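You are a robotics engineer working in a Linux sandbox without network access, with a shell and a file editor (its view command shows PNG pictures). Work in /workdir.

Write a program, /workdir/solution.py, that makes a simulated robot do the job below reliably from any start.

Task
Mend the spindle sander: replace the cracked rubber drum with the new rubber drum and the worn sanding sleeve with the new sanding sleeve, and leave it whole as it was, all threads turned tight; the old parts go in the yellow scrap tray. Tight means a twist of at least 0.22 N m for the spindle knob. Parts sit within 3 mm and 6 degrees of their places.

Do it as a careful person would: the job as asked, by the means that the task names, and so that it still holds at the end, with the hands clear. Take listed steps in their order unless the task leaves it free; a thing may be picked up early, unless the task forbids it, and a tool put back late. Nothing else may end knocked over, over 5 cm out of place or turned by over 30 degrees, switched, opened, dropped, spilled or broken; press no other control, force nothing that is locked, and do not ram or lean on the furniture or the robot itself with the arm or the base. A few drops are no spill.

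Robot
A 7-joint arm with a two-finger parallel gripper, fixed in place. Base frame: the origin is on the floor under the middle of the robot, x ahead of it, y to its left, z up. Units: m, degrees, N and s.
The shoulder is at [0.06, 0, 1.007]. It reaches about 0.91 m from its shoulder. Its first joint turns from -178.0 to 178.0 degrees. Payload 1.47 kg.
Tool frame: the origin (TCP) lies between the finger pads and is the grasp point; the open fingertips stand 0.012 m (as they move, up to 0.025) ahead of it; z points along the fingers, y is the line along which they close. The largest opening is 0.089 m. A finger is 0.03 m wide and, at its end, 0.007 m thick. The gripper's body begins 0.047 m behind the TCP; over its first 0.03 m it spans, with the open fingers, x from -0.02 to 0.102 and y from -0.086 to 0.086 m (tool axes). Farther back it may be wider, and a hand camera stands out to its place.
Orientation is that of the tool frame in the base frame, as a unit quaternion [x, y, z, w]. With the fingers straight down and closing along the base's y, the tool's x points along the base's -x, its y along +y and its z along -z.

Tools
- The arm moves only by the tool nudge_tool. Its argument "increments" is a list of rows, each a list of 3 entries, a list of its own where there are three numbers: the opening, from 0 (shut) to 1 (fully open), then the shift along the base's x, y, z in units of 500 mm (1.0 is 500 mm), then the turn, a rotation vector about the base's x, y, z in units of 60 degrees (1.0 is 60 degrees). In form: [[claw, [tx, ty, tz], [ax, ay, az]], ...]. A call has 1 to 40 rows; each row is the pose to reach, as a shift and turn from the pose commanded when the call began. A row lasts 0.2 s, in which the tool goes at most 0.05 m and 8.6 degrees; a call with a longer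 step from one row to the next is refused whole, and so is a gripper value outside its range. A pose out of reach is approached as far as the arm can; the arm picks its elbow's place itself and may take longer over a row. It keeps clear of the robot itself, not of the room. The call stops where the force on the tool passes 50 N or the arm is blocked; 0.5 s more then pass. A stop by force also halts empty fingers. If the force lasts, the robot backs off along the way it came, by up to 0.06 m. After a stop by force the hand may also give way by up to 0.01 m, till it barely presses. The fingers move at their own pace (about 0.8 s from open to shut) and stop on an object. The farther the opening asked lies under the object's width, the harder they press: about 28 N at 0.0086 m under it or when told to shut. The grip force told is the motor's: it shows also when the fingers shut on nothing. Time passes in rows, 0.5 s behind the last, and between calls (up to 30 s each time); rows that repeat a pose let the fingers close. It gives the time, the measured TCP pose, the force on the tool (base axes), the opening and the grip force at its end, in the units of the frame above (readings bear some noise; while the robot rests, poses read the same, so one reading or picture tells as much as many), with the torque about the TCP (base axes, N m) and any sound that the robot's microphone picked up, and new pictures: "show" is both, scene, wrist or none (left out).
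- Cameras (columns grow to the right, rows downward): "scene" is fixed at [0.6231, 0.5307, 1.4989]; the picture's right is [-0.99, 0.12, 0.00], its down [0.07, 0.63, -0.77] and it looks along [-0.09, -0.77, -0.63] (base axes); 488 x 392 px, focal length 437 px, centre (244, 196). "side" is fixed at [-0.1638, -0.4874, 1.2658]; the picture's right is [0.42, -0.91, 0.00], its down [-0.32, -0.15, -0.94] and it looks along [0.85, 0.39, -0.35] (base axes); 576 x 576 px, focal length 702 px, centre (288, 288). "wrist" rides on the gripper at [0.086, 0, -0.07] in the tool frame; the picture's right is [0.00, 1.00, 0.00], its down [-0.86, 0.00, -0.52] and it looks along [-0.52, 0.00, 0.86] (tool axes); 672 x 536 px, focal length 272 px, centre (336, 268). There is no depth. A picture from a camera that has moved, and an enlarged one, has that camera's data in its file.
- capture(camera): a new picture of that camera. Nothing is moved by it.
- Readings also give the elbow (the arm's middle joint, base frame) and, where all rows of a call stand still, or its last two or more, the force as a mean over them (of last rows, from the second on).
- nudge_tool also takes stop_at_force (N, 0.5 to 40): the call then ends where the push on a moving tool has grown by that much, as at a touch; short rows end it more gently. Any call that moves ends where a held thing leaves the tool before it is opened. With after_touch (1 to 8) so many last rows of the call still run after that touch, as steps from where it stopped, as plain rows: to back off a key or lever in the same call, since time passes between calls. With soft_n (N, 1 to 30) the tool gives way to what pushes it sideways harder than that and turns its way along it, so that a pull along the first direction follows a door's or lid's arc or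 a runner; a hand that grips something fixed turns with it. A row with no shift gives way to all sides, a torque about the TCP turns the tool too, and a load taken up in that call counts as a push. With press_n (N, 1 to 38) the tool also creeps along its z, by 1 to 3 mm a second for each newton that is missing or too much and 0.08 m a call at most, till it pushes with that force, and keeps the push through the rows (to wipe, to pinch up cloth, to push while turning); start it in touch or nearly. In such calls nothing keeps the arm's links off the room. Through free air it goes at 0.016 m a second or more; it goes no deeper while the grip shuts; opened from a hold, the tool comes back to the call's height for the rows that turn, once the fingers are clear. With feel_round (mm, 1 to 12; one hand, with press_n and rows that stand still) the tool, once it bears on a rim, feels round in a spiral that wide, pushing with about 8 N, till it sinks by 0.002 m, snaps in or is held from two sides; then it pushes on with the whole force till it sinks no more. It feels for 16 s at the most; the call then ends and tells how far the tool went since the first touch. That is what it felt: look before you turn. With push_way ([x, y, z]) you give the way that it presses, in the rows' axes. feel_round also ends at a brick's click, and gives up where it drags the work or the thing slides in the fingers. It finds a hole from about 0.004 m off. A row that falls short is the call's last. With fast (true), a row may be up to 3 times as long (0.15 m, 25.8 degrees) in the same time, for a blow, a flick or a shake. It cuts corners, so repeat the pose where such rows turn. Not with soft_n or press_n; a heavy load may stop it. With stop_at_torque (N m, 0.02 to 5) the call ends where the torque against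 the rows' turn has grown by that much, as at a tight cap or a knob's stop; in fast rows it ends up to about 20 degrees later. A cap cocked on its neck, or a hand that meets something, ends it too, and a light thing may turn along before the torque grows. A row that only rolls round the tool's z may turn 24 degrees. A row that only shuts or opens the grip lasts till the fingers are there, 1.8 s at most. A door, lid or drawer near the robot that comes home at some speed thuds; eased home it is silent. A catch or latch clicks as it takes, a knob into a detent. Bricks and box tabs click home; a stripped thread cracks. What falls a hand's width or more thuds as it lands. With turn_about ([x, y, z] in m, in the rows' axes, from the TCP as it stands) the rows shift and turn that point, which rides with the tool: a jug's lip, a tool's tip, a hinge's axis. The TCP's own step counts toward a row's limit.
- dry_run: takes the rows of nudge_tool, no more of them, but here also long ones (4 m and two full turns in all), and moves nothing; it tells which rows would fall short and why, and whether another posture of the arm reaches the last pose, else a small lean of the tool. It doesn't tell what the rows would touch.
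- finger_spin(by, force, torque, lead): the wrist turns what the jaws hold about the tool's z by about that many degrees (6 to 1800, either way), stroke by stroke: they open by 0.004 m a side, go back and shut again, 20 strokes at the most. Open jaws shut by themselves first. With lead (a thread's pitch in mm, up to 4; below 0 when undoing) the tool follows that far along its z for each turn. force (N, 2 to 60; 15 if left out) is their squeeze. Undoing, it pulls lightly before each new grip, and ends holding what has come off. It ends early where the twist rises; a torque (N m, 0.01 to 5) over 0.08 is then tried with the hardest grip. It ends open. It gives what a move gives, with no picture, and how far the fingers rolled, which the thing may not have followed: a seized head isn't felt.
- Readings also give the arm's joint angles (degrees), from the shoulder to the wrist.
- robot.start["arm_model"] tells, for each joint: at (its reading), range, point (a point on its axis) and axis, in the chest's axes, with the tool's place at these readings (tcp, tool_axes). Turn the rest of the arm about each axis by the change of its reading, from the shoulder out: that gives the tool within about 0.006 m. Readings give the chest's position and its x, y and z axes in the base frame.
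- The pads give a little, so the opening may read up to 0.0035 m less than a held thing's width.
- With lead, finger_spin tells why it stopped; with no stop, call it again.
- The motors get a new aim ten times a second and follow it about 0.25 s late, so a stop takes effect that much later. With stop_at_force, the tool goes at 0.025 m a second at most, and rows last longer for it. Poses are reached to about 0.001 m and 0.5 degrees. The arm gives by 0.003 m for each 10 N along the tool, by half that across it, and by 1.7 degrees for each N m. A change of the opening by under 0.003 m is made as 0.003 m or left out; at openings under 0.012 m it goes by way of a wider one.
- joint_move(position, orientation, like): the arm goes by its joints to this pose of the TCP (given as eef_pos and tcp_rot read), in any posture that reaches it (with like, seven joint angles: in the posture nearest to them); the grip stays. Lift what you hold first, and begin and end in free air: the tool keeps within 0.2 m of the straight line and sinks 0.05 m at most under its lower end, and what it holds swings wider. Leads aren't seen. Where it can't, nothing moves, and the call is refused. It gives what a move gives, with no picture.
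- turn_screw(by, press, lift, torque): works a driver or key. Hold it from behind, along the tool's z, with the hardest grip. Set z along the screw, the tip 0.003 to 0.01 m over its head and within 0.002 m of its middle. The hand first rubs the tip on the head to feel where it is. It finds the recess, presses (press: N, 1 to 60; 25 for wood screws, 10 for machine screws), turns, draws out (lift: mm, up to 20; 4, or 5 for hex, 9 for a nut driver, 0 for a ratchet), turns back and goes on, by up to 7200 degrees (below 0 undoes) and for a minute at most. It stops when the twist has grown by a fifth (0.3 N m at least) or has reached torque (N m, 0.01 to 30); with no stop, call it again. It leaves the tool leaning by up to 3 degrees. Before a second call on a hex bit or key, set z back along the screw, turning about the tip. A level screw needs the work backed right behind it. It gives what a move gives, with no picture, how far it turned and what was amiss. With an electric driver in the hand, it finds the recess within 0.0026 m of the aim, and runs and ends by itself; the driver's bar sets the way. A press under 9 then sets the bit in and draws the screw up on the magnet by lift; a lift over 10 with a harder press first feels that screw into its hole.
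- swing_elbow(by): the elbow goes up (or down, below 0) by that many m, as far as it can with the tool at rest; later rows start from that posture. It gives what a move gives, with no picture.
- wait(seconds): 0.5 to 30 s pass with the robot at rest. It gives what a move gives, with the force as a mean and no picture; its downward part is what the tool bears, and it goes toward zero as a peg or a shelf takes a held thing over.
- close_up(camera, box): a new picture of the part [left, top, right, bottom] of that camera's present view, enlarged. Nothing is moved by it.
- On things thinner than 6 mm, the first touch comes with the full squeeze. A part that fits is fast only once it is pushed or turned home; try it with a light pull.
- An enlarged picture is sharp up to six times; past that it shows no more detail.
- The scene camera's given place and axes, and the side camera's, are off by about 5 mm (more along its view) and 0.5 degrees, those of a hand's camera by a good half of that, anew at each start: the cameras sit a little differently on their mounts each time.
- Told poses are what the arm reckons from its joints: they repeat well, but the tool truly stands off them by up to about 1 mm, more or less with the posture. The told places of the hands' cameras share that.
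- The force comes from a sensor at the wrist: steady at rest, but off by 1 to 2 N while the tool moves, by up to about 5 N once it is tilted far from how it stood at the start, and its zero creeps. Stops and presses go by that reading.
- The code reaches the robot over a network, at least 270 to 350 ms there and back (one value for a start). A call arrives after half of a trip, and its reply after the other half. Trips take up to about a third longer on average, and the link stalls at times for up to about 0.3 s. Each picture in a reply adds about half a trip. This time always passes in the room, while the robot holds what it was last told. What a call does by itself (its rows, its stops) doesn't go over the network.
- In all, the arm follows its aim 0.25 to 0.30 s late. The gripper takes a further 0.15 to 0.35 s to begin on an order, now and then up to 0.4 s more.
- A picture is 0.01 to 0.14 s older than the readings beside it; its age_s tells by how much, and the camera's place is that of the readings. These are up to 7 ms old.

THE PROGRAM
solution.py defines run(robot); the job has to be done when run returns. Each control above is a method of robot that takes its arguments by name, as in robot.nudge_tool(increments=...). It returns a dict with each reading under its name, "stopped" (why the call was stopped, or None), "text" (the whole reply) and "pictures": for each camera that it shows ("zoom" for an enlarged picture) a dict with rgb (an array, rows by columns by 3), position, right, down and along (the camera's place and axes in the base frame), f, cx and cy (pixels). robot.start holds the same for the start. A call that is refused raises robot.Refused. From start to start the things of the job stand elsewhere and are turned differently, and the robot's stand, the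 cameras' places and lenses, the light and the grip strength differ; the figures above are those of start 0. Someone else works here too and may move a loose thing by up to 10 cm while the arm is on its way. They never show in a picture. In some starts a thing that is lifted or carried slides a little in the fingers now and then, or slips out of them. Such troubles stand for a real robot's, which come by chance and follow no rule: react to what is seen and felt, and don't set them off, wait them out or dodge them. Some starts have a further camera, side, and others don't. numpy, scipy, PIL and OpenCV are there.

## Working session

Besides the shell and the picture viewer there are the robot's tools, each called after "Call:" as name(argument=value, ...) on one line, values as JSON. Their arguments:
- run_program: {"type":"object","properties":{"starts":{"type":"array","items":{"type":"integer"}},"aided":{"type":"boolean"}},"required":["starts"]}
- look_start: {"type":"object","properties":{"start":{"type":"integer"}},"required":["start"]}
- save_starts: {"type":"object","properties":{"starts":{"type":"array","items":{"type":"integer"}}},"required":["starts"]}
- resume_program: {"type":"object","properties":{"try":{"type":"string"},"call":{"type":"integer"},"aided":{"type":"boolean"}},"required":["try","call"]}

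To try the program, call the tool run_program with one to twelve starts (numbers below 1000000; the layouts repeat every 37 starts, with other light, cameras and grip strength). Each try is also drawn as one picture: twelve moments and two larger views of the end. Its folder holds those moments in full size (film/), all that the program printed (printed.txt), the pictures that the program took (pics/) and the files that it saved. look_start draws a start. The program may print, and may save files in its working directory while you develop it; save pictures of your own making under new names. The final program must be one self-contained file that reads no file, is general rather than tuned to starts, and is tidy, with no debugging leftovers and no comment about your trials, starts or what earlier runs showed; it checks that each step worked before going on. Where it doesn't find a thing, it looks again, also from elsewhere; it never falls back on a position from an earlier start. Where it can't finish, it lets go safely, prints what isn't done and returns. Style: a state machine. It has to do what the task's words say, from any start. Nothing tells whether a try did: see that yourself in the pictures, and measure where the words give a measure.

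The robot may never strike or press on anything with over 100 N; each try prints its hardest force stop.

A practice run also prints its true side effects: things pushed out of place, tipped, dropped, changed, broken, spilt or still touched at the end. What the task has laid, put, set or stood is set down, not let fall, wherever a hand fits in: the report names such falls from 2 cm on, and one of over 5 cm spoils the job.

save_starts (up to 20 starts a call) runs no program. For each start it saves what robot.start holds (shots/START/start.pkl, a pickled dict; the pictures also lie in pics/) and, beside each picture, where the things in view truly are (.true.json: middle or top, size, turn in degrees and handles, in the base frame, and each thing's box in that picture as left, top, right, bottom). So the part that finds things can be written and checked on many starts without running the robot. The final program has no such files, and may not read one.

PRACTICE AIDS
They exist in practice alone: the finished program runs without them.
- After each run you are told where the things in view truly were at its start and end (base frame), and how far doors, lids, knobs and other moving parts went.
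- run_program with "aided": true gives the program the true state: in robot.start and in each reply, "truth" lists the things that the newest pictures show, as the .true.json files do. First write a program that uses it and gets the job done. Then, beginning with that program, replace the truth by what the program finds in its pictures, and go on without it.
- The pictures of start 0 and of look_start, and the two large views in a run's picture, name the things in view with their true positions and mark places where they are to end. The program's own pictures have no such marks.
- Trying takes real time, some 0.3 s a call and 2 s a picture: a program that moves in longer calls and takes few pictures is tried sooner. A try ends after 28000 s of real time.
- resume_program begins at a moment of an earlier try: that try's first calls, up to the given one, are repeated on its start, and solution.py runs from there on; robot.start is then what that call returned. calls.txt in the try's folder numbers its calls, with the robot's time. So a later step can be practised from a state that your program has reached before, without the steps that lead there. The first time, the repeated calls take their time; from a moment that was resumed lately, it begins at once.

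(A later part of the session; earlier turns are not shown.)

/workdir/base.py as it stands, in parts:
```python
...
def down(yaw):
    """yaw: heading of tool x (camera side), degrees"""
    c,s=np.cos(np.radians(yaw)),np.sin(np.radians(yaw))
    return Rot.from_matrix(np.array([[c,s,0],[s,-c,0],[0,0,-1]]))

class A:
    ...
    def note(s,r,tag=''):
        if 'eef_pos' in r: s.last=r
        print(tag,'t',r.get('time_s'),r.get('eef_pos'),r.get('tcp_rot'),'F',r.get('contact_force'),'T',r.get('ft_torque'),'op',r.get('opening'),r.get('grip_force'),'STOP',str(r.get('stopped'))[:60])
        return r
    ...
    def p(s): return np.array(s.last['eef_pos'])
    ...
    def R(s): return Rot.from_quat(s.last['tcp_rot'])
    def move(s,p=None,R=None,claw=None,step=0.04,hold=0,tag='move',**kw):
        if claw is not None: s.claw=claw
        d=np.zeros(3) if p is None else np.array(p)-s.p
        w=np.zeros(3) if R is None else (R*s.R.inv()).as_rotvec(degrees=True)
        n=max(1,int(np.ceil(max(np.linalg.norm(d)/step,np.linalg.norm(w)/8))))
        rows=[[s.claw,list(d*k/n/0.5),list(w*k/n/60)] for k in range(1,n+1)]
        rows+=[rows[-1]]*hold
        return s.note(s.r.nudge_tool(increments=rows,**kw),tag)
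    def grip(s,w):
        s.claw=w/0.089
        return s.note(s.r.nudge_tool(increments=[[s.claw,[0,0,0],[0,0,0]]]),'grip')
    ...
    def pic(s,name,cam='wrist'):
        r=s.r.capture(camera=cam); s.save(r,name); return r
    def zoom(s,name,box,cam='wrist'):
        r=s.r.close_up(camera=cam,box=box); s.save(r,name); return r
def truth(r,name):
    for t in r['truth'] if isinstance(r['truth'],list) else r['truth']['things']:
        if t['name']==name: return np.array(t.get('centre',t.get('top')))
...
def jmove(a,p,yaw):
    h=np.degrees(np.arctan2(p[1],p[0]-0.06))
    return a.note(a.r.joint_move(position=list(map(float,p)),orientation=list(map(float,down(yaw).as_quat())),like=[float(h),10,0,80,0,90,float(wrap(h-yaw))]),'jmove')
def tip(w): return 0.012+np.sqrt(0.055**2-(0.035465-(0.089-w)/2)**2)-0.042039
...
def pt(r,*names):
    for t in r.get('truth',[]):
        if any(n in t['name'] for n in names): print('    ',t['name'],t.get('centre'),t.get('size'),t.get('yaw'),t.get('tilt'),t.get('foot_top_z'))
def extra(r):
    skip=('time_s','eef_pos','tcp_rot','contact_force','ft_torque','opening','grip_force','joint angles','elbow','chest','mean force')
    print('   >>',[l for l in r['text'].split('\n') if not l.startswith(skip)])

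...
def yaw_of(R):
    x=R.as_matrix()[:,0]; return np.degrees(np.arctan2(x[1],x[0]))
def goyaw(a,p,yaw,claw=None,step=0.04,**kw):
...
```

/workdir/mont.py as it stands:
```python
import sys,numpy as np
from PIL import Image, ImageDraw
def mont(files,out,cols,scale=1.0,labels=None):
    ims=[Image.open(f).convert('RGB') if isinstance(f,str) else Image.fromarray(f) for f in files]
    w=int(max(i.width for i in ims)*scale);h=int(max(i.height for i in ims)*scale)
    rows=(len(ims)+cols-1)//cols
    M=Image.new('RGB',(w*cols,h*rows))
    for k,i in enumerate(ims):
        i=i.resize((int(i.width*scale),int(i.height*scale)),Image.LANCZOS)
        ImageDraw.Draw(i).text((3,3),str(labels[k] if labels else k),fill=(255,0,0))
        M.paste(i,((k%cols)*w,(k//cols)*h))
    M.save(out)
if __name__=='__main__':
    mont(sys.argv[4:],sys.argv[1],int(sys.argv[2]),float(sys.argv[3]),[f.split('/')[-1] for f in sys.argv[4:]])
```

```bash
cd /workdir; cat base.py > solution.py; cat >> solution.py <<'E'
def run(robot):
    a=A(robot)
    a.note(robot.wait(seconds=0.5))
    a.claw=0.012/0.089
    k=np.array([0.59,-0.223])
    def P(xy,z): return [xy[0],xy[1],z]
    def go(xy,z,yaw,**kw):
        goyaw(a,P(xy,z),yaw,**kw)
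    Y=-135
    def put(xy,z0,zt,yaw,w,name,top=1.0,release=True):
        go(xy,top,yaw); go(xy,z0+0.004,yaw); go(xy,z0,yaw)
        r=a.zoom('i_'+name,[206,170,466,410]); pt(r,name)
        r=a.move(P(xy,zt-0.005),step=0.004,stop_at_force=4,tag='touch')
        if a.p[2]>zt+0.004:
            r=a.note(robot.nudge_tool(increments=[[a.claw,[0,0,0],[0,0,0]]]*3,press_n=8,feel_round=3),'feel'); extra(r)
            r=a.move(P(a.p,zt-0.005),step=0.004,stop_at_force=4,tag='touch')
        if not release: return
        a.grip(w+0.012)
        a.move(a.p+[0,0,0.04],step=0.015)
        r=a.zoom('p_'+name,[206,170,466,410]); pt(r,name)
        go(a.p,top,yaw)
    def take(xy,ztip,w,yaw,name,sq=0.02,top=1.0):
        go(xy,top,yaw,claw=(w+0.016)/0.089)
        go(xy,ztip+tip(w)+0.04,yaw);
        r=a.zoom('t_'+name,[206,140,466,410]); pt(r,name)
        go(xy,ztip+tip(w),yaw,step=0.02); go(xy,ztip+tip(w),yaw)
        a.grip(max(w-sq,0))
        a.move(P(xy,top),step=0.02)
    put(k,0.995,0.827+0.0635,Y,0.032,'new rubber')
    take([0.488,-0.411],0.779,0.036,Y,'new sanding',sq=0.006)
    put(k,0.956,0.827+0.063,Y,0.036,'new sanding')
    take([0.55,-0.264],0.826,0.038,Y+90,'flange')
    put(k,0.957,0.887+0.026,Y,0.038,'flange')
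    take([0.584,-0.302],0.827,0.022,Y,'spacer')
    put(k,0.96,0.898+0.028,Y,0.022,'spacer')
    take([0.505,-0.224],0.830,0.038,Y,'knob')
    put(k,0.962,0.914+0.030,Y,0.038,'knob',release=False)
    r=a.zoom(f'z4',[296,270,396,390],'side'); pt(r,'knob')
E
```

```text
(no output)
```

Call:
resume_program(try="runs/009_start0", call=142, aided=true)

```text
start 0: the program ran to its end; ended at 536 s after 75 calls; force stops 3, the hardest at 66 N; side effects: ss knob is still touched; picture: runs/011_start0/film.png
truly, at the start (base frame, m): new rubber drum middle [0.431, -0.288, 0.77], turned -67.0 degrees; new sanding sleeve middle [0.488, -0.411, 0.77], turned -141.0 degrees; top flange middle [0.59, -0.223, 0.892], turned -135.0 degrees; spindle spacer middle [0.59, -0.223, 0.906], turned -135.0 degrees; spindle knob middle [0.59, -0.223, 0.925], turned -135.0 degrees; worn sanding sleeve middle [0.59, -0.223, 0.857], turned -135.0 degrees; yellow scrap tray top [0.708, -0.027, 0.744], turned -129.0 degrees
truly, at the end (base frame, m): new rubber drum middle [0.591, -0.223, 0.857], turned -60.0 degrees; new sanding sleeve middle [0.591, -0.223, 0.857], turned -135.0 degrees; top flange middle [0.55, -0.264, 0.829], turned -130.0 degrees; spindle spacer middle [0.59, -0.223, 0.895], turned -132.0 degrees; spindle knob middle [0.59, -0.223, 0.932], turned -152.0 degrees; cracked rubber drum middle [0.681, -0.005, 0.774], turned -135.0 degrees; worn sanding sleeve middle [0.735, -0.049, 0.774], turned -135.0 degrees; yellow scrap tray top [0.708, -0.027, 0.744], turned -129.0 degrees; sander leaflet middle [0.778, -0.3, 0.873], turned -132.0 degrees; scrap tray middle [0.708, -0.027, 0.755], turned -129.0 degrees
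ve t 497.5 [0.5895, -0.2236, 0.9613] [-0.384, 0.923, -0.003, 0.0] F [-0.5, 0.2, -0.2] T [0.01, -0.06, -0.03] op 0.0339 0.1 STOP None
     spindle spacer [0.59, -0.223, 0.895] [0.021, 0.022, 0.016] -132.0 0 [0.887, 0.903]
go t 499.1 [0.5897, -0.2224, 0.9988] [-0.38, 0.925, 0.002, 0.002] F [-0.3, 0.2, -0.5] T [0.01, -0.04, -0.03] op 0.0339 0.0 STOP None
go t 500.6 [0.5052, -0.2243, 1.0002] [-0.384, 0.924, 0.001, -0.002] F [-0.4, 0.6, 0.4] T [-0.05, -0.03, -0.03] op 0.0539 0.0 STOP None
go t 502.1 [0.5052, -0.2249, 0.8952] [-0.383, 0.924, 0.001, -0.001] F [-0.5, -0.1, 0.5] T [0.05, -0.06, -0.03] op 0.0539 0.0 STOP None
     spindle knob [0.505, -0.224, 0.835] [0.038, 0.038, 0.022] -150.0 0 [0.824, 0.846]
go t 504.1 [0.5046, -0.2234, 0.8537] [-0.383, 0.924, 0.0, 0.001] F [-0.6, 0.0, 0.2] T [0.04, -0.07, -0.02] op 0.0539 0.1 STOP None
go t 505.2 [0.5052, -0.2244, 0.8538] [-0.383, 0.924, 0.0, 0.001] F [-0.4, 0.1, 0.1] T [0.02, -0.05, -0.03] op 0.0539 0.1 STOP None
grip t 506.9 [0.5053, -0.2238, 0.8537] [-0.383, 0.924, -0.002, 0.0] F [-0.5, 0.3, 0.3] T [0.02, -0.04, -0.03] op 0.0367 27.7 STOP None
move t 509.4 [0.505, -0.2243, 1.0006] [-0.383, 0.924, -0.002, 0.0] F [-0.3, -0.1, -0.6] T [0.06, -0.03, -0.04] op 0.0364 27.4 STOP None
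go t 510.8 [0.59, -0.2232, 1.0002] [-0.383, 0.924, -0.003, 0.0] F [-0.3, 0.1, 0.3] T [0.01, -0.05, -0.02] op 0.0364 27.9 STOP None
go t 512.7 [0.5904, -0.2224, 0.9665] [-0.383, 0.924, 0.003, 0.0] F [-0.3, 0.2, -0.3] T [0.01, -0.03, -0.03] op 0.0364 28.2 STOP None
go t 513.9 [0.5899, -0.2232, 0.961] [-0.383, 0.924, -0.002, 0.0] F [-0.7, 0.0, -0.4] T [0.04, -0.1, -0.03] op 0.0364 28.0 STOP None
     spindle knob [0.59, -0.224, 0.946] [0.038, 0.038, 0.022] -150.0 0 [0.935, 0.958]
touch t 516.4 [0.5905, -0.223, 0.9506] [-0.383, 0.924, -0.002, 0.0] F [-0.8, 0.4, 0.0] T [0.06, -0.02, -0.02] op 0.0364 28.0 STOP stopped in row 5: the force on the tool changed by as much a
feel t 534.0 [0.59, -0.2225, 0.9475] [-0.372, 0.928, -0.001, 0.002] F [-1.5, -0.7, 7.8] T [0.03, -0.03, -0.07] op 0.0364 27.8 STOP None
   >> ["joints allow a turn about the tool's z of: [70.0, -300.0]", 'the tool went since the first touch: [-0.0001, 0.0, -0.0005]', 'stops so far: 3, the hardest at 66 N']
touch t 535.4 [0.59, -0.2225, 0.9475] [-0.371, 0.928, 0.0, 0.001] F [-1.9, -1.0, 0.3] T [-0.01, -0.35, 0.0] op 0.0364 28.0 STOP stopped in row 3: the force on the tool changed by as much a
     spindle knob [0.59, -0.223, 0.932] [0.038, 0.038, 0.022] -152.0 0 [0.921, 0.943]
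```

```bash
cd /workdir; grep -v -E "^go|^move" runs/011_start0/printed.txt | sed -E 's/\] \[[^]]*\] F/] F/; s/T \[[^]]*\]//' | cut -c1-250 | head -32;  python3 mont.py v/a.png 4 0.7 $(ls runs/011_start0/pics/*.png | grep -v 000_ | tail -14 | sed -n '1,5p;7,8p;10,14p')
```

```text
 t 400.6 [0.5897, -0.2234, 0.9995] F [-0.3, 0.1, -0.8]  op 0.0283 28.1 STOP None
     new rubber drum [0.59, -0.224, 0.96] [0.032, 0.032, 0.06] -67.0 1 [0.93, 0.99]
touch t 406.6 [0.5904, -0.2231, 0.9768] F [-0.3, 0.9, 0.5]  op 0.0311 27.9 STOP stopped in row 7: the force on the tool changed by as much a
feel t 415.7 [0.5909, -0.2221, 0.8956] F [-0.4, 0.3, -0.5]  op 0.0311 27.6 STOP None
   >> ["joints allow a turn about the tool's z of: [70.0, -300.0]", 'the tool went since the first touch: [0.0002, 0.0005, -0.0803]']
touch t 417.3 [0.5907, -0.222, 0.892] F [-0.2, 0.2, 0.4]  op 0.0311 28.3 STOP stopped in row 3: the force on the tool changed by as much a
grip t 419.0 [0.5907, -0.222, 0.892] F [-0.1, -0.1, 0.2]  op 0.0444 0.1 STOP None
     new rubber drum [0.59, -0.223, 0.857] [0.032, 0.032, 0.06] -67.0 0 [0.827, 0.887]
     new sanding sleeve [0.488, -0.411, 0.77] [0.036, 0.036, 0.059] -141.0 0 [0.74, 0.799]
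grip t 431.4 [0.4882, -0.4105, 0.8036] F [-0.1, 0.3, 0.2]  op 0.0347 13.4 STOP None
     new sanding sleeve [0.589, -0.224, 0.922] [0.036, 0.036, 0.059] -142.0 1 [0.892, 0.952]
touch t 443.9 [0.5902, -0.2228, 0.8903] F [-0.3, 0.3, 0.5]  op 0.0347 13.2 STOP stopped in row 18: the force on the tool changed by as much 
grip t 445.4 [0.5902, -0.2229, 0.8902] F [-0.4, 0.1, 0.0]  op 0.0479 0.0 STOP None
     new sanding sleeve [0.59, -0.223, 0.857] [0.036, 0.036, 0.059] -142.0 0 [0.827, 0.886]
     top flange [0.55, -0.264, 0.829] [0.036, 0.038, 0.011] -130.0 0 [0.824, 0.835]
grip t 458.6 [0.5566, -0.2656, 0.8946] F [-0.6, 0.3, -0.2]  op 0.0178 0.1 STOP None
     top flange [0.55, -0.264, 0.829] [0.036, 0.038, 0.011] -130.0 0 [0.824, 0.835]
touch t 470.5 [0.5898, -0.2236, 0.9125] F [-1.1, 0.3, 0.7]  op 0.0178 0.6 STOP stopped in row 13: the force on the tool changed by as much 
grip t 472.2 [0.5898, -0.2237, 0.9124] F [-0.4, 0.2, 0.0]  op 0.05 0.0 STOP None
     top flange [0.55, -0.264, 0.829] [0.036, 0.038, 0.011] -130.0 0 [0.824, 0.835]
     spindle spacer [0.584, -0.302, 0.832] [0.021, 0.022, 0.016] -135.0 0 [0.824, 0.84]
grip t 483.8 [0.5841, -0.3019, 0.8519] F [-0.1, -0.2, 0.2]  op 0.022 28.1 STOP None
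     spindle spacer [0.589, -0.223, 0.94] [0.021, 0.022, 0.016] -135.0 1 [0.931, 0.948]
touch t 494.8 [0.5902, -0.2228, 0.9213] F [-0.3, 0.1, -0.1]  op 0.022 28.2 STOP None
grip t 496.0 [0.5902, -0.2228, 0.9212] F [-0.6, 0.1, 0.4]  op 0.0339 0.1 STOP None
     spindle spacer [0.59, -0.223, 0.895] [0.021, 0.022, 0.016] -132.0 0 [0.887, 0.903]
     spindle knob [0.505, -0.224, 0.835] [0.038, 0.038, 0.022] -150.0 0 [0.824, 0.846]
grip t 506.9 [0.5053, -0.2238, 0.8537] F [-0.5, 0.3, 0.3]  op 0.0367 27.7 STOP None
     spindle knob [0.59, -0.224, 0.946] [0.038, 0.038, 0.022] -150.0 0 [0.935, 0.958]
touch t 516.4 [0.5905, -0.223, 0.9506] F [-0.8, 0.4, 0.0]  op 0.0364 28.0 STOP stopped in row 5: the force on the tool changed by as much a
feel t 534.0 [0.59, -0.2225, 0.9475] F [-1.5, -0.7, 7.8]  op 0.0364 27.8 STOP None
   >> ["joints allow a turn about the tool's z of: [70.0, -300.0]", 'the tool went since the first touch: [-0.0001, 0.0, -0.0005]', 'stops so far: 3, the hardest at 66 N']
```

View /workdir/v/a.png

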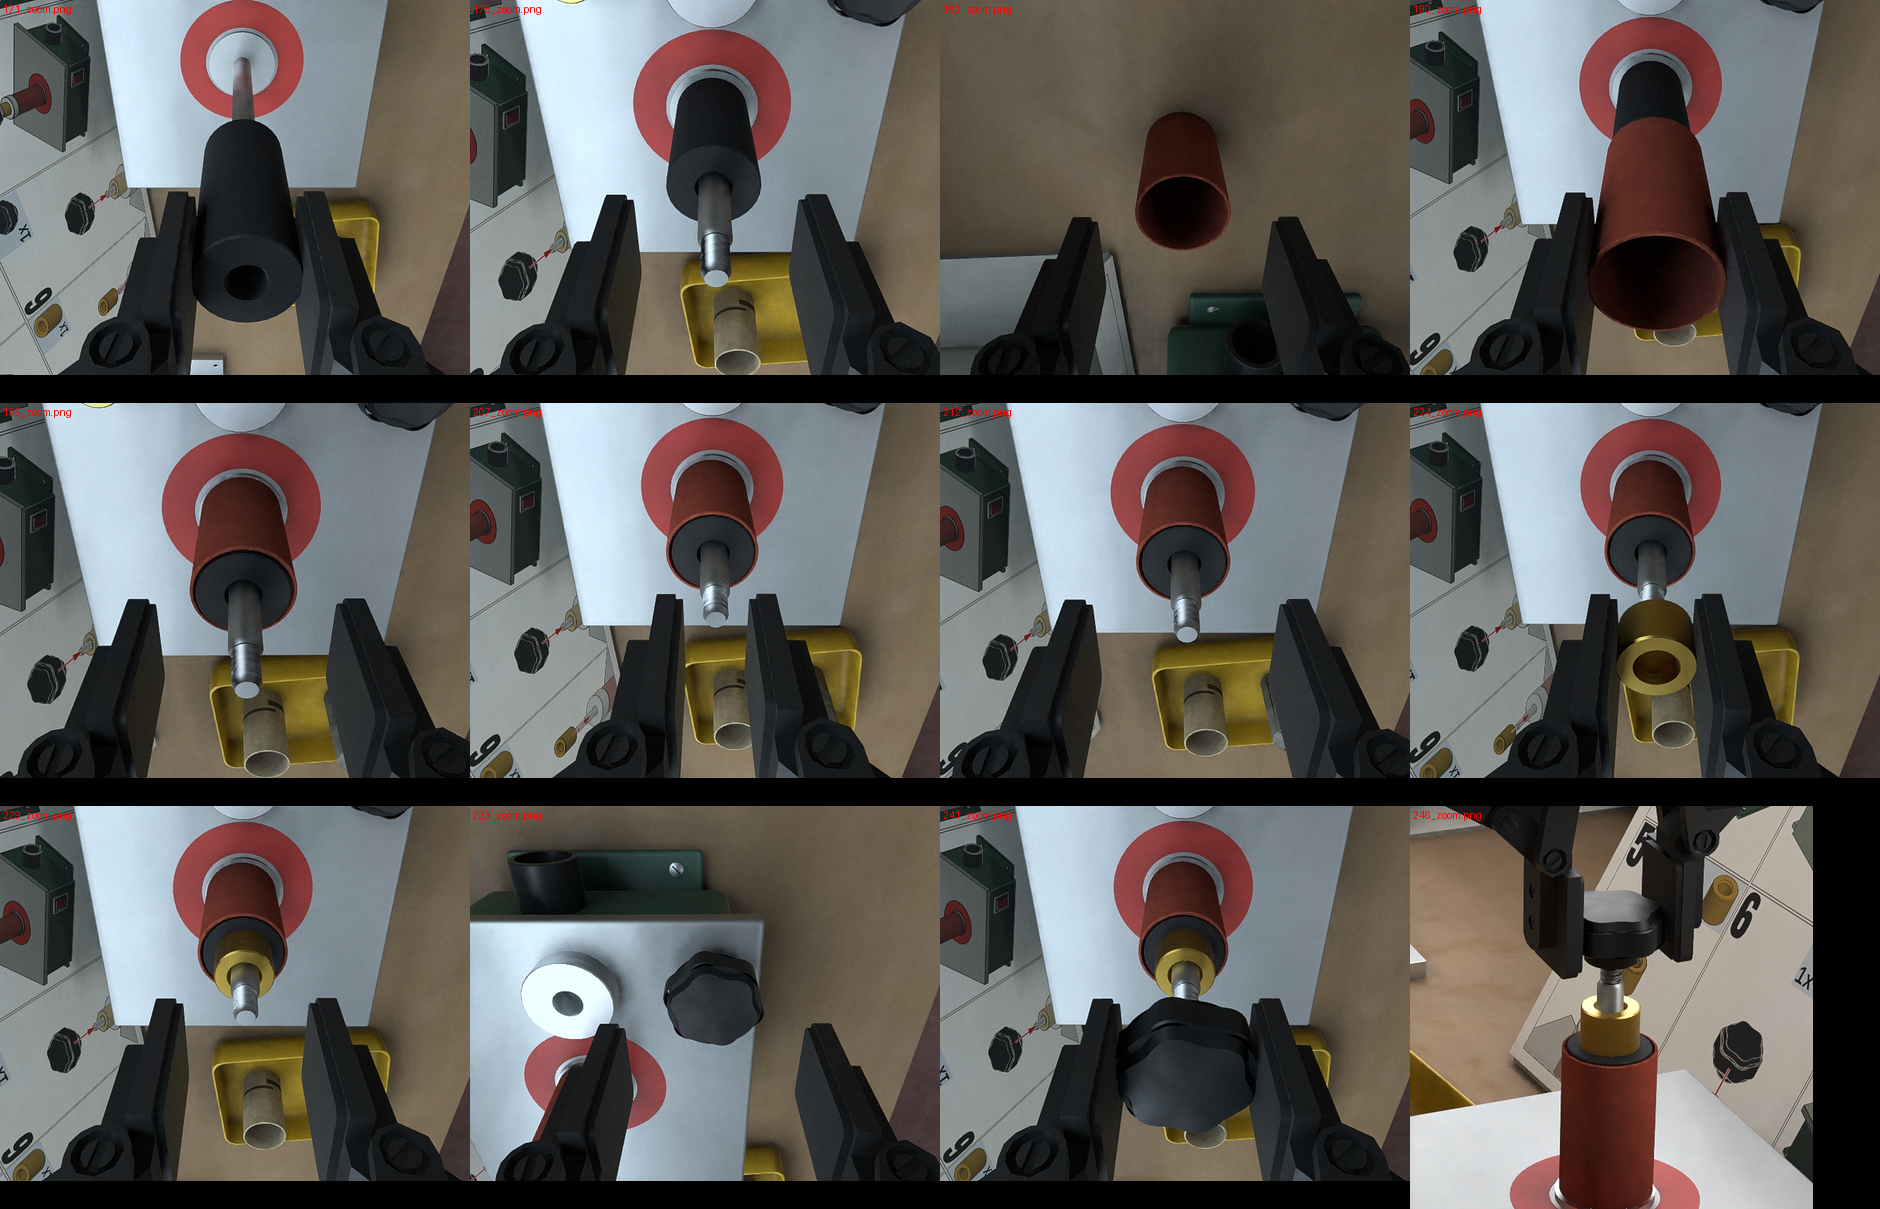

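```bash
cd /workdir; grep -n -E "^go" runs/011_start0/printed.txt | sed -n '17,20p' | cut -c1-80; awk '$2>444 && $2<452' runs/011_start0/calls.txt
python3 - <<'E'
t=open('/workdir/solution.py').read()
i=t.index("    put(k,0.995"); j=t.index("    take([0.55,-0.264]")
t=t[:i]+t[j:].replace('Y+90','Y')
t+='''
    a.note(robot.wait(seconds=0.5))
    for i in range(5):
        r=robot.finger_spin(by=720,force=20,torque=0.35,lead=1.25); a.note(r); extra(r)
        r2=a.zoom(f'z5',[296,270,396,390],'side'); pt(r2,'knob')
        if r['stopped']: break
'''
open('/workdir/solution.py','w').write(t)
E
```

```text
37:go t 464.0 [0.5902, -0.2231, 1.0016] [-0.381, 0.925, 0.0, -0.001] F [-0.1, -0
38:go t 465.3 [0.5898, -0.2231, 0.9601] [-0.383, 0.924, -0.001, 0.0] F [-0.4, -0
39:go t 466.4 [0.5906, -0.2222, 0.9571] [-0.383, 0.924, -0.001, 0.0] F [-0.3, 0.
45:go t 475.5 [0.5891, -0.2236, 0.9994] [-0.383, 0.924, -0.002, -0.001] F [-0.4,
167 445.4 s nudge_tool
168 446.9 s nudge_tool
169 447.2 s close_up
170 448.6 s nudge_tool
171 451.9 s nudge_tool
```

Call:
resume_program(try="runs/011_start0", call=170, aided=true)

```text
start 0: the program ran to its end; ended at 717 s after 59 calls; force stops 0; side effects: none; picture: runs/012_start0/film.png
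truly, at the start (base frame, m): new rubber drum middle [0.431, -0.288, 0.77], turned -67.0 degrees; new sanding sleeve middle [0.488, -0.411, 0.77], turned -141.0 degrees; top flange middle [0.59, -0.223, 0.892], turned -135.0 degrees; spindle spacer middle [0.59, -0.223, 0.906], turned -135.0 degrees; spindle knob middle [0.59, -0.223, 0.925], turned -135.0 degrees; worn sanding sleeve middle [0.59, -0.223, 0.857], turned -135.0 degrees; yellow scrap tray top [0.708, -0.027, 0.744], turned -129.0 degrees
truly, at the end (base frame, m): new rubber drum middle [0.59, -0.223, 0.857], turned -67.0 degrees; new sanding sleeve middle [0.59, -0.223, 0.857], turned -142.0 degrees; top flange middle [0.59, -0.223, 0.892], turned -126.0 degrees; spindle spacer middle [0.59, -0.223, 0.906], turned -132.0 degrees; spindle knob middle [0.59, -0.223, 0.925], turned -177.0 degrees; cracked rubber drum middle [0.681, -0.005, 0.774], turned -135.0 degrees; worn sanding sleeve middle [0.735, -0.049, 0.774], turned -135.0 degrees; yellow scrap tray top [0.708, -0.027, 0.744], turned -129.0 degrees; sander leaflet middle [0.778, -0.3, 0.873], turned -132.0 degrees; scrap tray middle [0.708, -0.027, 0.755], turned -129.0 degrees
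1.0009] [-0.383, 0.924, 0.0, -0.001] F [-0.5, -0.2, 0.3] T [0.06, -0.06, -0.03] op 0.0367 28.0 STOP None
go t 516.9 [0.591, -0.2224, 0.9664] [-0.383, 0.924, 0.0, -0.001] F [-0.3, 0.0, 0.0] T [0.03, -0.04, -0.03] op 0.0367 27.6 STOP None
go t 518.9 [0.5888, -0.2229, 0.9608] [-0.384, 0.924, -0.001, 0.001] F [-0.3, 0.3, -0.3] T [-0.01, -0.02, -0.03] op 0.0367 27.5 STOP None
     spindle knob [0.589, -0.223, 0.942] [0.038, 0.038, 0.022] -150.0 0 [0.931, 0.953]
touch t 521.2 [0.5896, -0.2228, 0.9516] [-0.384, 0.924, -0.001, 0.001] F [0.0, -0.2, 0.5] T [0.03, -0.06, -0.01] op 0.0367 28.1 STOP stopped in row 4: the force on the tool changed by as much a
feel t 538.7 [0.5899, -0.2228, 0.9504] [-0.356, 0.935, 0.003, 0.001] F [-3.9, 4.6, 7.4] T [-0.1, -0.05, -0.06] op 0.0367 27.7 STOP None
   >> ["joints allow a turn about the tool's z of: [70.0, -300.0]", 'the tool went since the first touch: [0.0001, -0.0002, -0.0011]']
touch t 540.0 [0.5899, -0.2228, 0.9504] [-0.357, 0.934, 0.004, 0.001] F [-1.1, 2.6, 1.2] T [-0.03, -0.07, -0.06] op 0.0367 28.3 STOP stopped in row 2: the force on the tool changed by as much a
     spindle knob [0.59, -0.223, 0.932] [0.038, 0.038, 0.022] -154.0 0 [0.921, 0.943]
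 t 541.9 [0.5899, -0.2228, 0.9504] [-0.358, 0.934, 0.004, 0.001] F [-1.1, 3.7, 1.1] T [-0.13, -0.1, -0.06] op 0.0367 27.8 STOP None
 t 594.4 [0.5907, -0.2219, 0.9479] [-0.349, 0.937, 0.001, 0.003] F [-0.6, -0.2, 0.2] T [0.06, -0.07, -0.04] op 0.0549 0.1 STOP None
   >> ['fingers rolled: 720.0', 'strokes: 5']
     spindle knob [0.59, -0.223, 0.93] [0.038, 0.038, 0.022] -155.0 0 [0.919, 0.941]
 t 648.6 [0.5903, -0.2227, 0.9457] [-0.346, 0.938, 0.0, 0.004] F [-0.5, 0.1, 0.2] T [0.02, -0.06, -0.02] op 0.0549 0.1 STOP None
   >> ['fingers rolled: 720.0', 'strokes: 5']
     spindle knob [0.59, -0.223, 0.927] [0.038, 0.038, 0.022] -155.0 0 [0.916, 0.938]
 t 702.5 [0.5897, -0.2225, 0.9436] [-0.348, 0.938, -0.006, 0.004] F [-0.6, 0.1, 0.3] T [0.02, -0.05, -0.02] op 0.0549 0.0 STOP None
   >> ['fingers rolled: 720.0', 'strokes: 5']
     spindle knob [0.59, -0.223, 0.925] [0.038, 0.038, 0.022] -156.0 0 [0.914, 0.936]
 t 716.5 [0.5897, -0.2225, 0.9433] [-0.175, 0.985, -0.003, 0.005] F [-0.5, 0.1, 0.6] T [0.02, -0.04, -0.02] op 0.0549 0.0 STOP the twist at the wrist rose to the torque asked for
   >> ['fingers rolled: 10.0', 'strokes: 2', 'stopped: the twist at the wrist rose to the torque asked for']
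     spindle knob [0.59, -0.223, 0.925] [0.038, 0.038, 0.022] -177.0 0 [0.914, 0.936]
```

```bash
cd /workdir; grep -v -E "^go|^move" runs/012_start0/printed.txt | sed -E 's/\] \[[^]]*\] F/] F/' | cut -c1-350 | head -16
```

```text
 t 450.0 [0.5902, -0.223, 0.9999] F [-0.3, 0.3, 0.3] T [-0.02, -0.03, -0.03] op 0.0483 0.0 STOP None
     top flange [0.55, -0.264, 0.829] [0.036, 0.038, 0.011] -130.0 0 [0.824, 0.835]
grip t 458.0 [0.5506, -0.2634, 0.8493] F [0.5, 0.6, 5.9] T [-0.01, -0.09, -0.01] op 0.0374 27.9 STOP None
     top flange [0.59, -0.224, 0.937] [0.036, 0.038, 0.011] -128.0 0 [0.932, 0.943]
touch t 469.0 [0.5911, -0.2221, 0.9124] F [0.8, 2.4, -1.0] T [0.03, -0.06, -0.02] op 0.0374 27.5 STOP stopped in row 13: the force on the tool changed by as much 
grip t 471.3 [0.5898, -0.2234, 0.912] F [-0.3, 0.0, 0.0] T [0.02, -0.03, -0.02] op 0.0497 0.1 STOP None
     top flange [0.59, -0.223, 0.892] [0.036, 0.038, 0.011] -126.0 0 [0.887, 0.898]
     spindle spacer [0.586, -0.308, 0.832] [0.021, 0.022, 0.016] -133.0 0 [0.824, 0.84]
grip t 482.6 [0.5844, -0.3015, 0.8516] F [-0.8, 0.0, 0.3] T [0.03, -0.11, -0.02] op 0.022 28.0 STOP None
     spindle spacer [0.587, -0.225, 0.94] [0.021, 0.022, 0.016] -132.0 0 [0.932, 0.948]
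touch t 492.2 [0.5889, -0.2228, 0.9534] F [-0.9, 0.4, 0.6] T [0.0, -0.08, -0.03] op 0.022 28.0 STOP stopped in row 4: the force on the tool changed by as much a
feel t 497.3 [0.5922, -0.2211, 0.9254] F [0.0, 0.4, 0.8] T [0.03, -0.02, -0.02] op 0.022 28.8 STOP stopped in row 3: it sank and bears again, or is held from t
   >> ["joints allow a turn about the tool's z of: [70.0, -320.0]", 'the tool went since the first touch: [0.0024, 0.0023, -0.0279]', 'stopped in row 3: it sank and bears again, or is held from two sides; the commanded pose is now the measured one']
touch t 498.7 [0.5921, -0.2211, 0.9254] F [-0.7, 0.3, 0.5] T [0.04, -0.03, -0.03] op 0.022 27.8 STOP stopped in row 2: the force on the tool changed by as much a
grip t 500.2 [0.5921, -0.2211, 0.9254] F [-0.3, 0.0, 0.2] T [0.03, -0.02, -0.03] op 0.0339 0.1 STOP None
     spindle spacer [0.59, -0.223, 0.906] [0.021, 0.022, 0.016] -132.0 0 [0.898, 0.914]
```

```bash
cd /workdir; cat base.py > solution.py; cat >> solution.py <<'E'
def run(robot):
    a=A(robot)
    a.note(robot.wait(seconds=0.5))
    def twist(sign,n,st=0.7):
        a.grip(0.0)
        out=[]
        for i in range(n):
            r=robot.nudge_tool(increments=[[0,[0,0,0],[0,0,-sign*st/60]]]*3); a.last=r
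            out.append((round(float(yaw_of(a.R)),1),r['ft_torque'][2]))
            if 'sound' in r['text']: extra(r)
        print(out)
        pt(a.zoom(f'z5',[296,270,396,390],'side'),'knob')
        a.grip(0.055)
    twist(-1,14,1.0)
    for tq in (0.3,0.45,0.7,1.0):
        r=robot.finger_spin(by=360,force=20,torque=tq,lead=1.25); a.note(r); extra(r)
        pt(a.zoom(f'z5',[296,270,396,390],'side'),'knob')
        twist(-1,10,1.0)
E
```

```text
(no output)
```

Call:
resume_program(try="runs/012_start0", call=229, aided=true)

```text
start 0: the program ran to its end; ended at 896 s after 78 calls; force stops 0; side effects: none; picture: runs/013_start0/film.png
truly, at the start (base frame, m): new rubber drum middle [0.431, -0.288, 0.77], turned -67.0 degrees; new sanding sleeve middle [0.488, -0.411, 0.77], turned -141.0 degrees; top flange middle [0.59, -0.223, 0.892], turned -135.0 degrees; spindle spacer middle [0.59, -0.223, 0.906], turned -135.0 degrees; spindle knob middle [0.59, -0.223, 0.925], turned -135.0 degrees; worn sanding sleeve middle [0.59, -0.223, 0.857], turned -135.0 degrees; yellow scrap tray top [0.708, -0.027, 0.744], turned -129.0 degrees
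truly, at the end (base frame, m): new rubber drum middle [0.59, -0.223, 0.857], turned -66.0 degrees; new sanding sleeve middle [0.59, -0.223, 0.857], turned -142.0 degrees; top flange middle [0.59, -0.223, 0.892], turned -126.0 degrees; spindle spacer middle [0.59, -0.223, 0.906], turned -131.0 degrees; spindle knob middle [0.59, -0.223, 0.925], turned 165.0 degrees; cracked rubber drum middle [0.681, -0.005, 0.774], turned -135.0 degrees; worn sanding sleeve middle [0.735, -0.049, 0.774], turned -135.0 degrees; yellow scrap tray top [0.708, -0.027, 0.744], turned -129.0 degrees; sander leaflet middle [0.778, -0.3, 0.873], turned -132.0 degrees; scrap tray middle [0.708, -0.027, 0.755], turned -129.0 degrees
T [-0.02, -0.05, -0.02] op 0.0549 0.1 STOP the twist at the wrist rose to the torque asked for
   >> ['fingers rolled: 10.0', 'strokes: 2', 'stopped: the twist at the wrist rose to the torque asked for']
     spindle knob [0.59, -0.223, 0.925] [0.038, 0.038, 0.022] -180.0 0 [0.914, 0.936]
grip t 793.5 [0.5905, -0.2223, 0.9425] [-0.143, 0.99, 0.001, 0.004] F [-1.6, -0.3, 1.7] T [0.5, 0.11, -0.11] op 0.0367 28.1 STOP None
[(-163.0, -0.17), (-161.9, -0.33), (-161.1, -0.19), (-159.8, -0.19), (-159.0, -0.32), (-157.9, -0.25), (-157.2, -0.26), (-155.8, -0.13), (-154.9, -0.21), (-153.9, -0.16)]
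     spindle knob [0.59, -0.223, 0.925] [0.038, 0.038, 0.022] -171.0 0 [0.914, 0.936]
grip t 810.6 [0.5904, -0.2223, 0.943] [-0.227, 0.974, 0.002, 0.003] F [-0.7, 0.3, 0.4] T [-0.02, -0.07, -0.02] op 0.0549 0.1 STOP None
 t 823.9 [0.5904, -0.2223, 0.9428] [-0.035, 0.999, 0.0, 0.005] F [-0.5, 0.3, 0.5] T [-0.01, -0.04, -0.02] op 0.0549 0.1 STOP the twist at the wrist rose to the torque asked for
   >> ['fingers rolled: 9.0', 'strokes: 2', 'stopped: the twist at the wrist rose to the torque asked for']
     spindle knob [0.59, -0.223, 0.925] [0.038, 0.038, 0.022] 169.0 0 [0.914, 0.936]
grip t 826.1 [0.5903, -0.2223, 0.9428] [-0.035, 0.999, 0.0, 0.005] F [-0.3, -0.6, 0.8] T [0.35, 0.12, -0.19] op 0.0364 27.5 STOP None
[(-175.4, -0.36), (-174.7, -0.45), (-173.6, -0.47), (-172.5, -0.41), (-171.6, -0.48), (-170.5, -0.53), (-169.4, -0.33), (-168.5, -0.29), (-167.8, -0.41), (-166.7, -0.42)]
     spindle knob [0.59, -0.223, 0.925] [0.038, 0.038, 0.022] 174.0 0 [0.914, 0.936]
grip t 843.1 [0.5904, -0.2224, 0.9424] [-0.122, 0.993, 0.001, 0.005] F [-0.6, 0.6, 0.4] T [-0.05, -0.06, -0.02] op 0.0549 0.1 STOP None
 t 876.1 [0.5881, -0.2247, 0.9422] [-0.125, 0.992, 0.002, 0.009] F [-0.6, 0.3, 0.3] T [-0.02, -0.06, -0.01] op 0.0556 0.1 STOP None
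   >> ['fingers rolled: 360.0', 'strokes: 3']
     spindle knob [0.59, -0.223, 0.925] [0.038, 0.038, 0.022] 164.0 0 [0.914, 0.936]
grip t 878.8 [0.5877, -0.2232, 0.9424] [-0.125, 0.992, 0.004, 0.008] F [-1.8, 3.0, 1.2] T [0.34, 0.0, -0.03] op 0.0381 27.9 STOP None
[(-165.1, -0.34), (-164.2, -0.21), (-163.3, -0.24), (-162.1, -0.21), (-161.2, -0.24), (-160.2, -0.1), (-159.3, -0.16), (-158.2, -0.12), (-156.9, -0.22), (-155.9, -0.13)]
     spindle knob [0.59, -0.223, 0.925] [0.038, 0.038, 0.022] 165.0 0 [0.914, 0.936]
grip t 895.9 [0.5876, -0.2244, 0.9419] [-0.211, 0.978, 0.001, 0.008] F [-0.5, 0.3, 0.4] T [-0.02, -0.05, -0.02] op 0.0553 0.0 STOP None
```

```bash
cd /workdir; grep -v -E "^go|^move|^grip" runs/013_start0/printed.txt | sed -E 's/\] \[[^]]*\] F/] F/' | cut -c1-350 | head -12
```

```text
 t 718.4 [0.59, -0.2224, 0.9434] F [-0.4, 0.1, 0.3] T [0.02, -0.04, -0.02] op 0.0549 0.0 STOP None
[(-159.4, -0.2), (-158.2, -0.22), (-157.3, -0.23), (-156.1, -0.24), (-155.3, -0.15), (-154.0, -0.16), (-153.2, -0.22), (-152.1, -0.19), (-151.2, -0.18), (-150.0, -0.21), (-149.3, -0.2), (-147.9, -0.19), (-147.1, -0.13), (-146.0, -0.1)]
     spindle knob [0.59, -0.223, 0.925] [0.038, 0.038, 0.022] -163.0 0 [0.914, 0.936]
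 t 757.8 [0.59, -0.2224, 0.9428] F [-0.5, 0.2, 0.5] T [-0.01, -0.05, -0.03] op 0.0549 0.0 STOP the twist at the wrist rose to the torque asked for
   >> ['fingers rolled: 1.0', 'strokes: 2', 'stopped: the twist at the wrist rose to the torque asked for']
     spindle knob [0.59, -0.223, 0.925] [0.038, 0.038, 0.022] -173.0 0 [0.914, 0.936]
[(-154.1, -0.2), (-153.2, -0.19), (-152.2, -0.18), (-151.0, -0.2), (-150.0, -0.18), (-149.3, -0.16), (-148.0, -0.11), (-147.0, -0.16), (-146.1, -0.16), (-144.8, -0.07)]
     spindle knob [0.59, -0.223, 0.925] [0.038, 0.038, 0.022] -162.0 0 [0.914, 0.936]
 t 790.8 [0.5905, -0.2223, 0.9425] F [-0.5, 0.3, 0.2] T [-0.02, -0.05, -0.02] op 0.0549 0.1 STOP the twist at the wrist rose to the torque asked for
   >> ['fingers rolled: 10.0', 'strokes: 2', 'stopped: the twist at the wrist rose to the torque asked for']
     spindle knob [0.59, -0.223, 0.925] [0.038, 0.038, 0.022] -180.0 0 [0.914, 0.936]
[(-163.0, -0.17), (-161.9, -0.33), (-161.1, -0.19), (-159.8, -0.19), (-159.0, -0.32), (-157.9, -0.25), (-157.2, -0.26), (-155.8, -0.13), (-154.9, -0.21), (-153.9, -0.16)]
```

```bash
cd /workdir; cat >> base.py <<'E'
def tinfo(r,name):
    for t in r['truth']:
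        if t['name']==name: return t
def lookat(a,name,pt_,half):
    s=a.r.start; w=s['pictures']['wrist']; R0=Rot.from_quat(s['tcp_rot'])
    t=R0.inv().apply(w['position']-np.array(s['eef_pos'])); M=R0.inv().as_matrix()@np.array([w['right'],w['down'],w['along']]).T
    C=a.p+a.R.apply(t); M=a.R.as_matrix()@M
    q=M.T@(np.array(pt_)-C); u=w['cx']+w['f']*q[0]/q[2]; v=w['cy']+w['f']*q[1]/q[2]; h=max(w['f']*half/q[2],45)
    box=[int(max(0,u-h*1.25)),int(max(0,v-h)),int(min(672,u+h*1.25)),int(min(536,v+h))]
    return a.zoom(name,box)
E
cat base.py > solution.py; cat >> solution.py <<'E'
def run(robot):
    a=A(robot)
    k=truth(robot.start,'spindle knob'); sy=tinfo(robot.start,'spindle knob')['yaw']
    ring=[k[0],k[1],0.824]
    jmove(a,[k[0],k[1],1.12],sy)
    a.pic('s0'); lookat(a,'c0',ring,0.05)
    goyaw(a,[k[0],k[1],0.985],sy); lookat(a,'c1',ring,0.045); lookat(a,'k0',k,0.04)
    goyaw(a,[k[0],k[1],1.02],sy+90); lookat(a,'c2',ring,0.045)
    goyaw(a,[k[0],k[1],0.985],sy+180); lookat(a,'c3',ring,0.045); lookat(a,'k1',k,0.04)
    goyaw(a,[k[0],k[1],1.12],sy+180); a.pic('s1'); lookat(a,'c4',ring,0.05)
    u=np.array([np.cos(np.radians(sy)),np.sin(np.radians(sy)),0]); v=np.array([-u[1],u[0],0])
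    for i,(ax,ang) in enumerate([(v,20),(v,-20),(u,-15)]):
        T=Rot.from_rotvec(ax*np.radians(ang))
        a.move(np.array(ring)+T.apply([0,0,0.2]),T*down(sy+180)); lookat(a,f'c{5+i}',ring,0.045)
    goyaw(a,[k[0],k[1],1.04],sy+180)
    t=truth(robot.start,'yellow scrap tray')
    goyaw(a,[t[0],t[1],1.0],sy+180); a.pic('tray')
    goyaw(a,[k[0],k[1],1.04],sy+180)
    for n,nm in (('d','new rubber drum'),('e','new sanding sleeve')):
        t=truth(robot.start,nm)
        goyaw(a,[t[0],t[1],1.0],sy,claw=0.65); r=a.pic(n+'0')
        t=truth(r,nm) if tinfo(r,nm) else t
        goyaw(a,[t[0],t[1],0.87],sy); a.pic(n+'1'); lookat(a,n+'2',t,0.05)
        goyaw(a,[t[0],t[1],1.0],sy)
E
```

```text
(no output)
```

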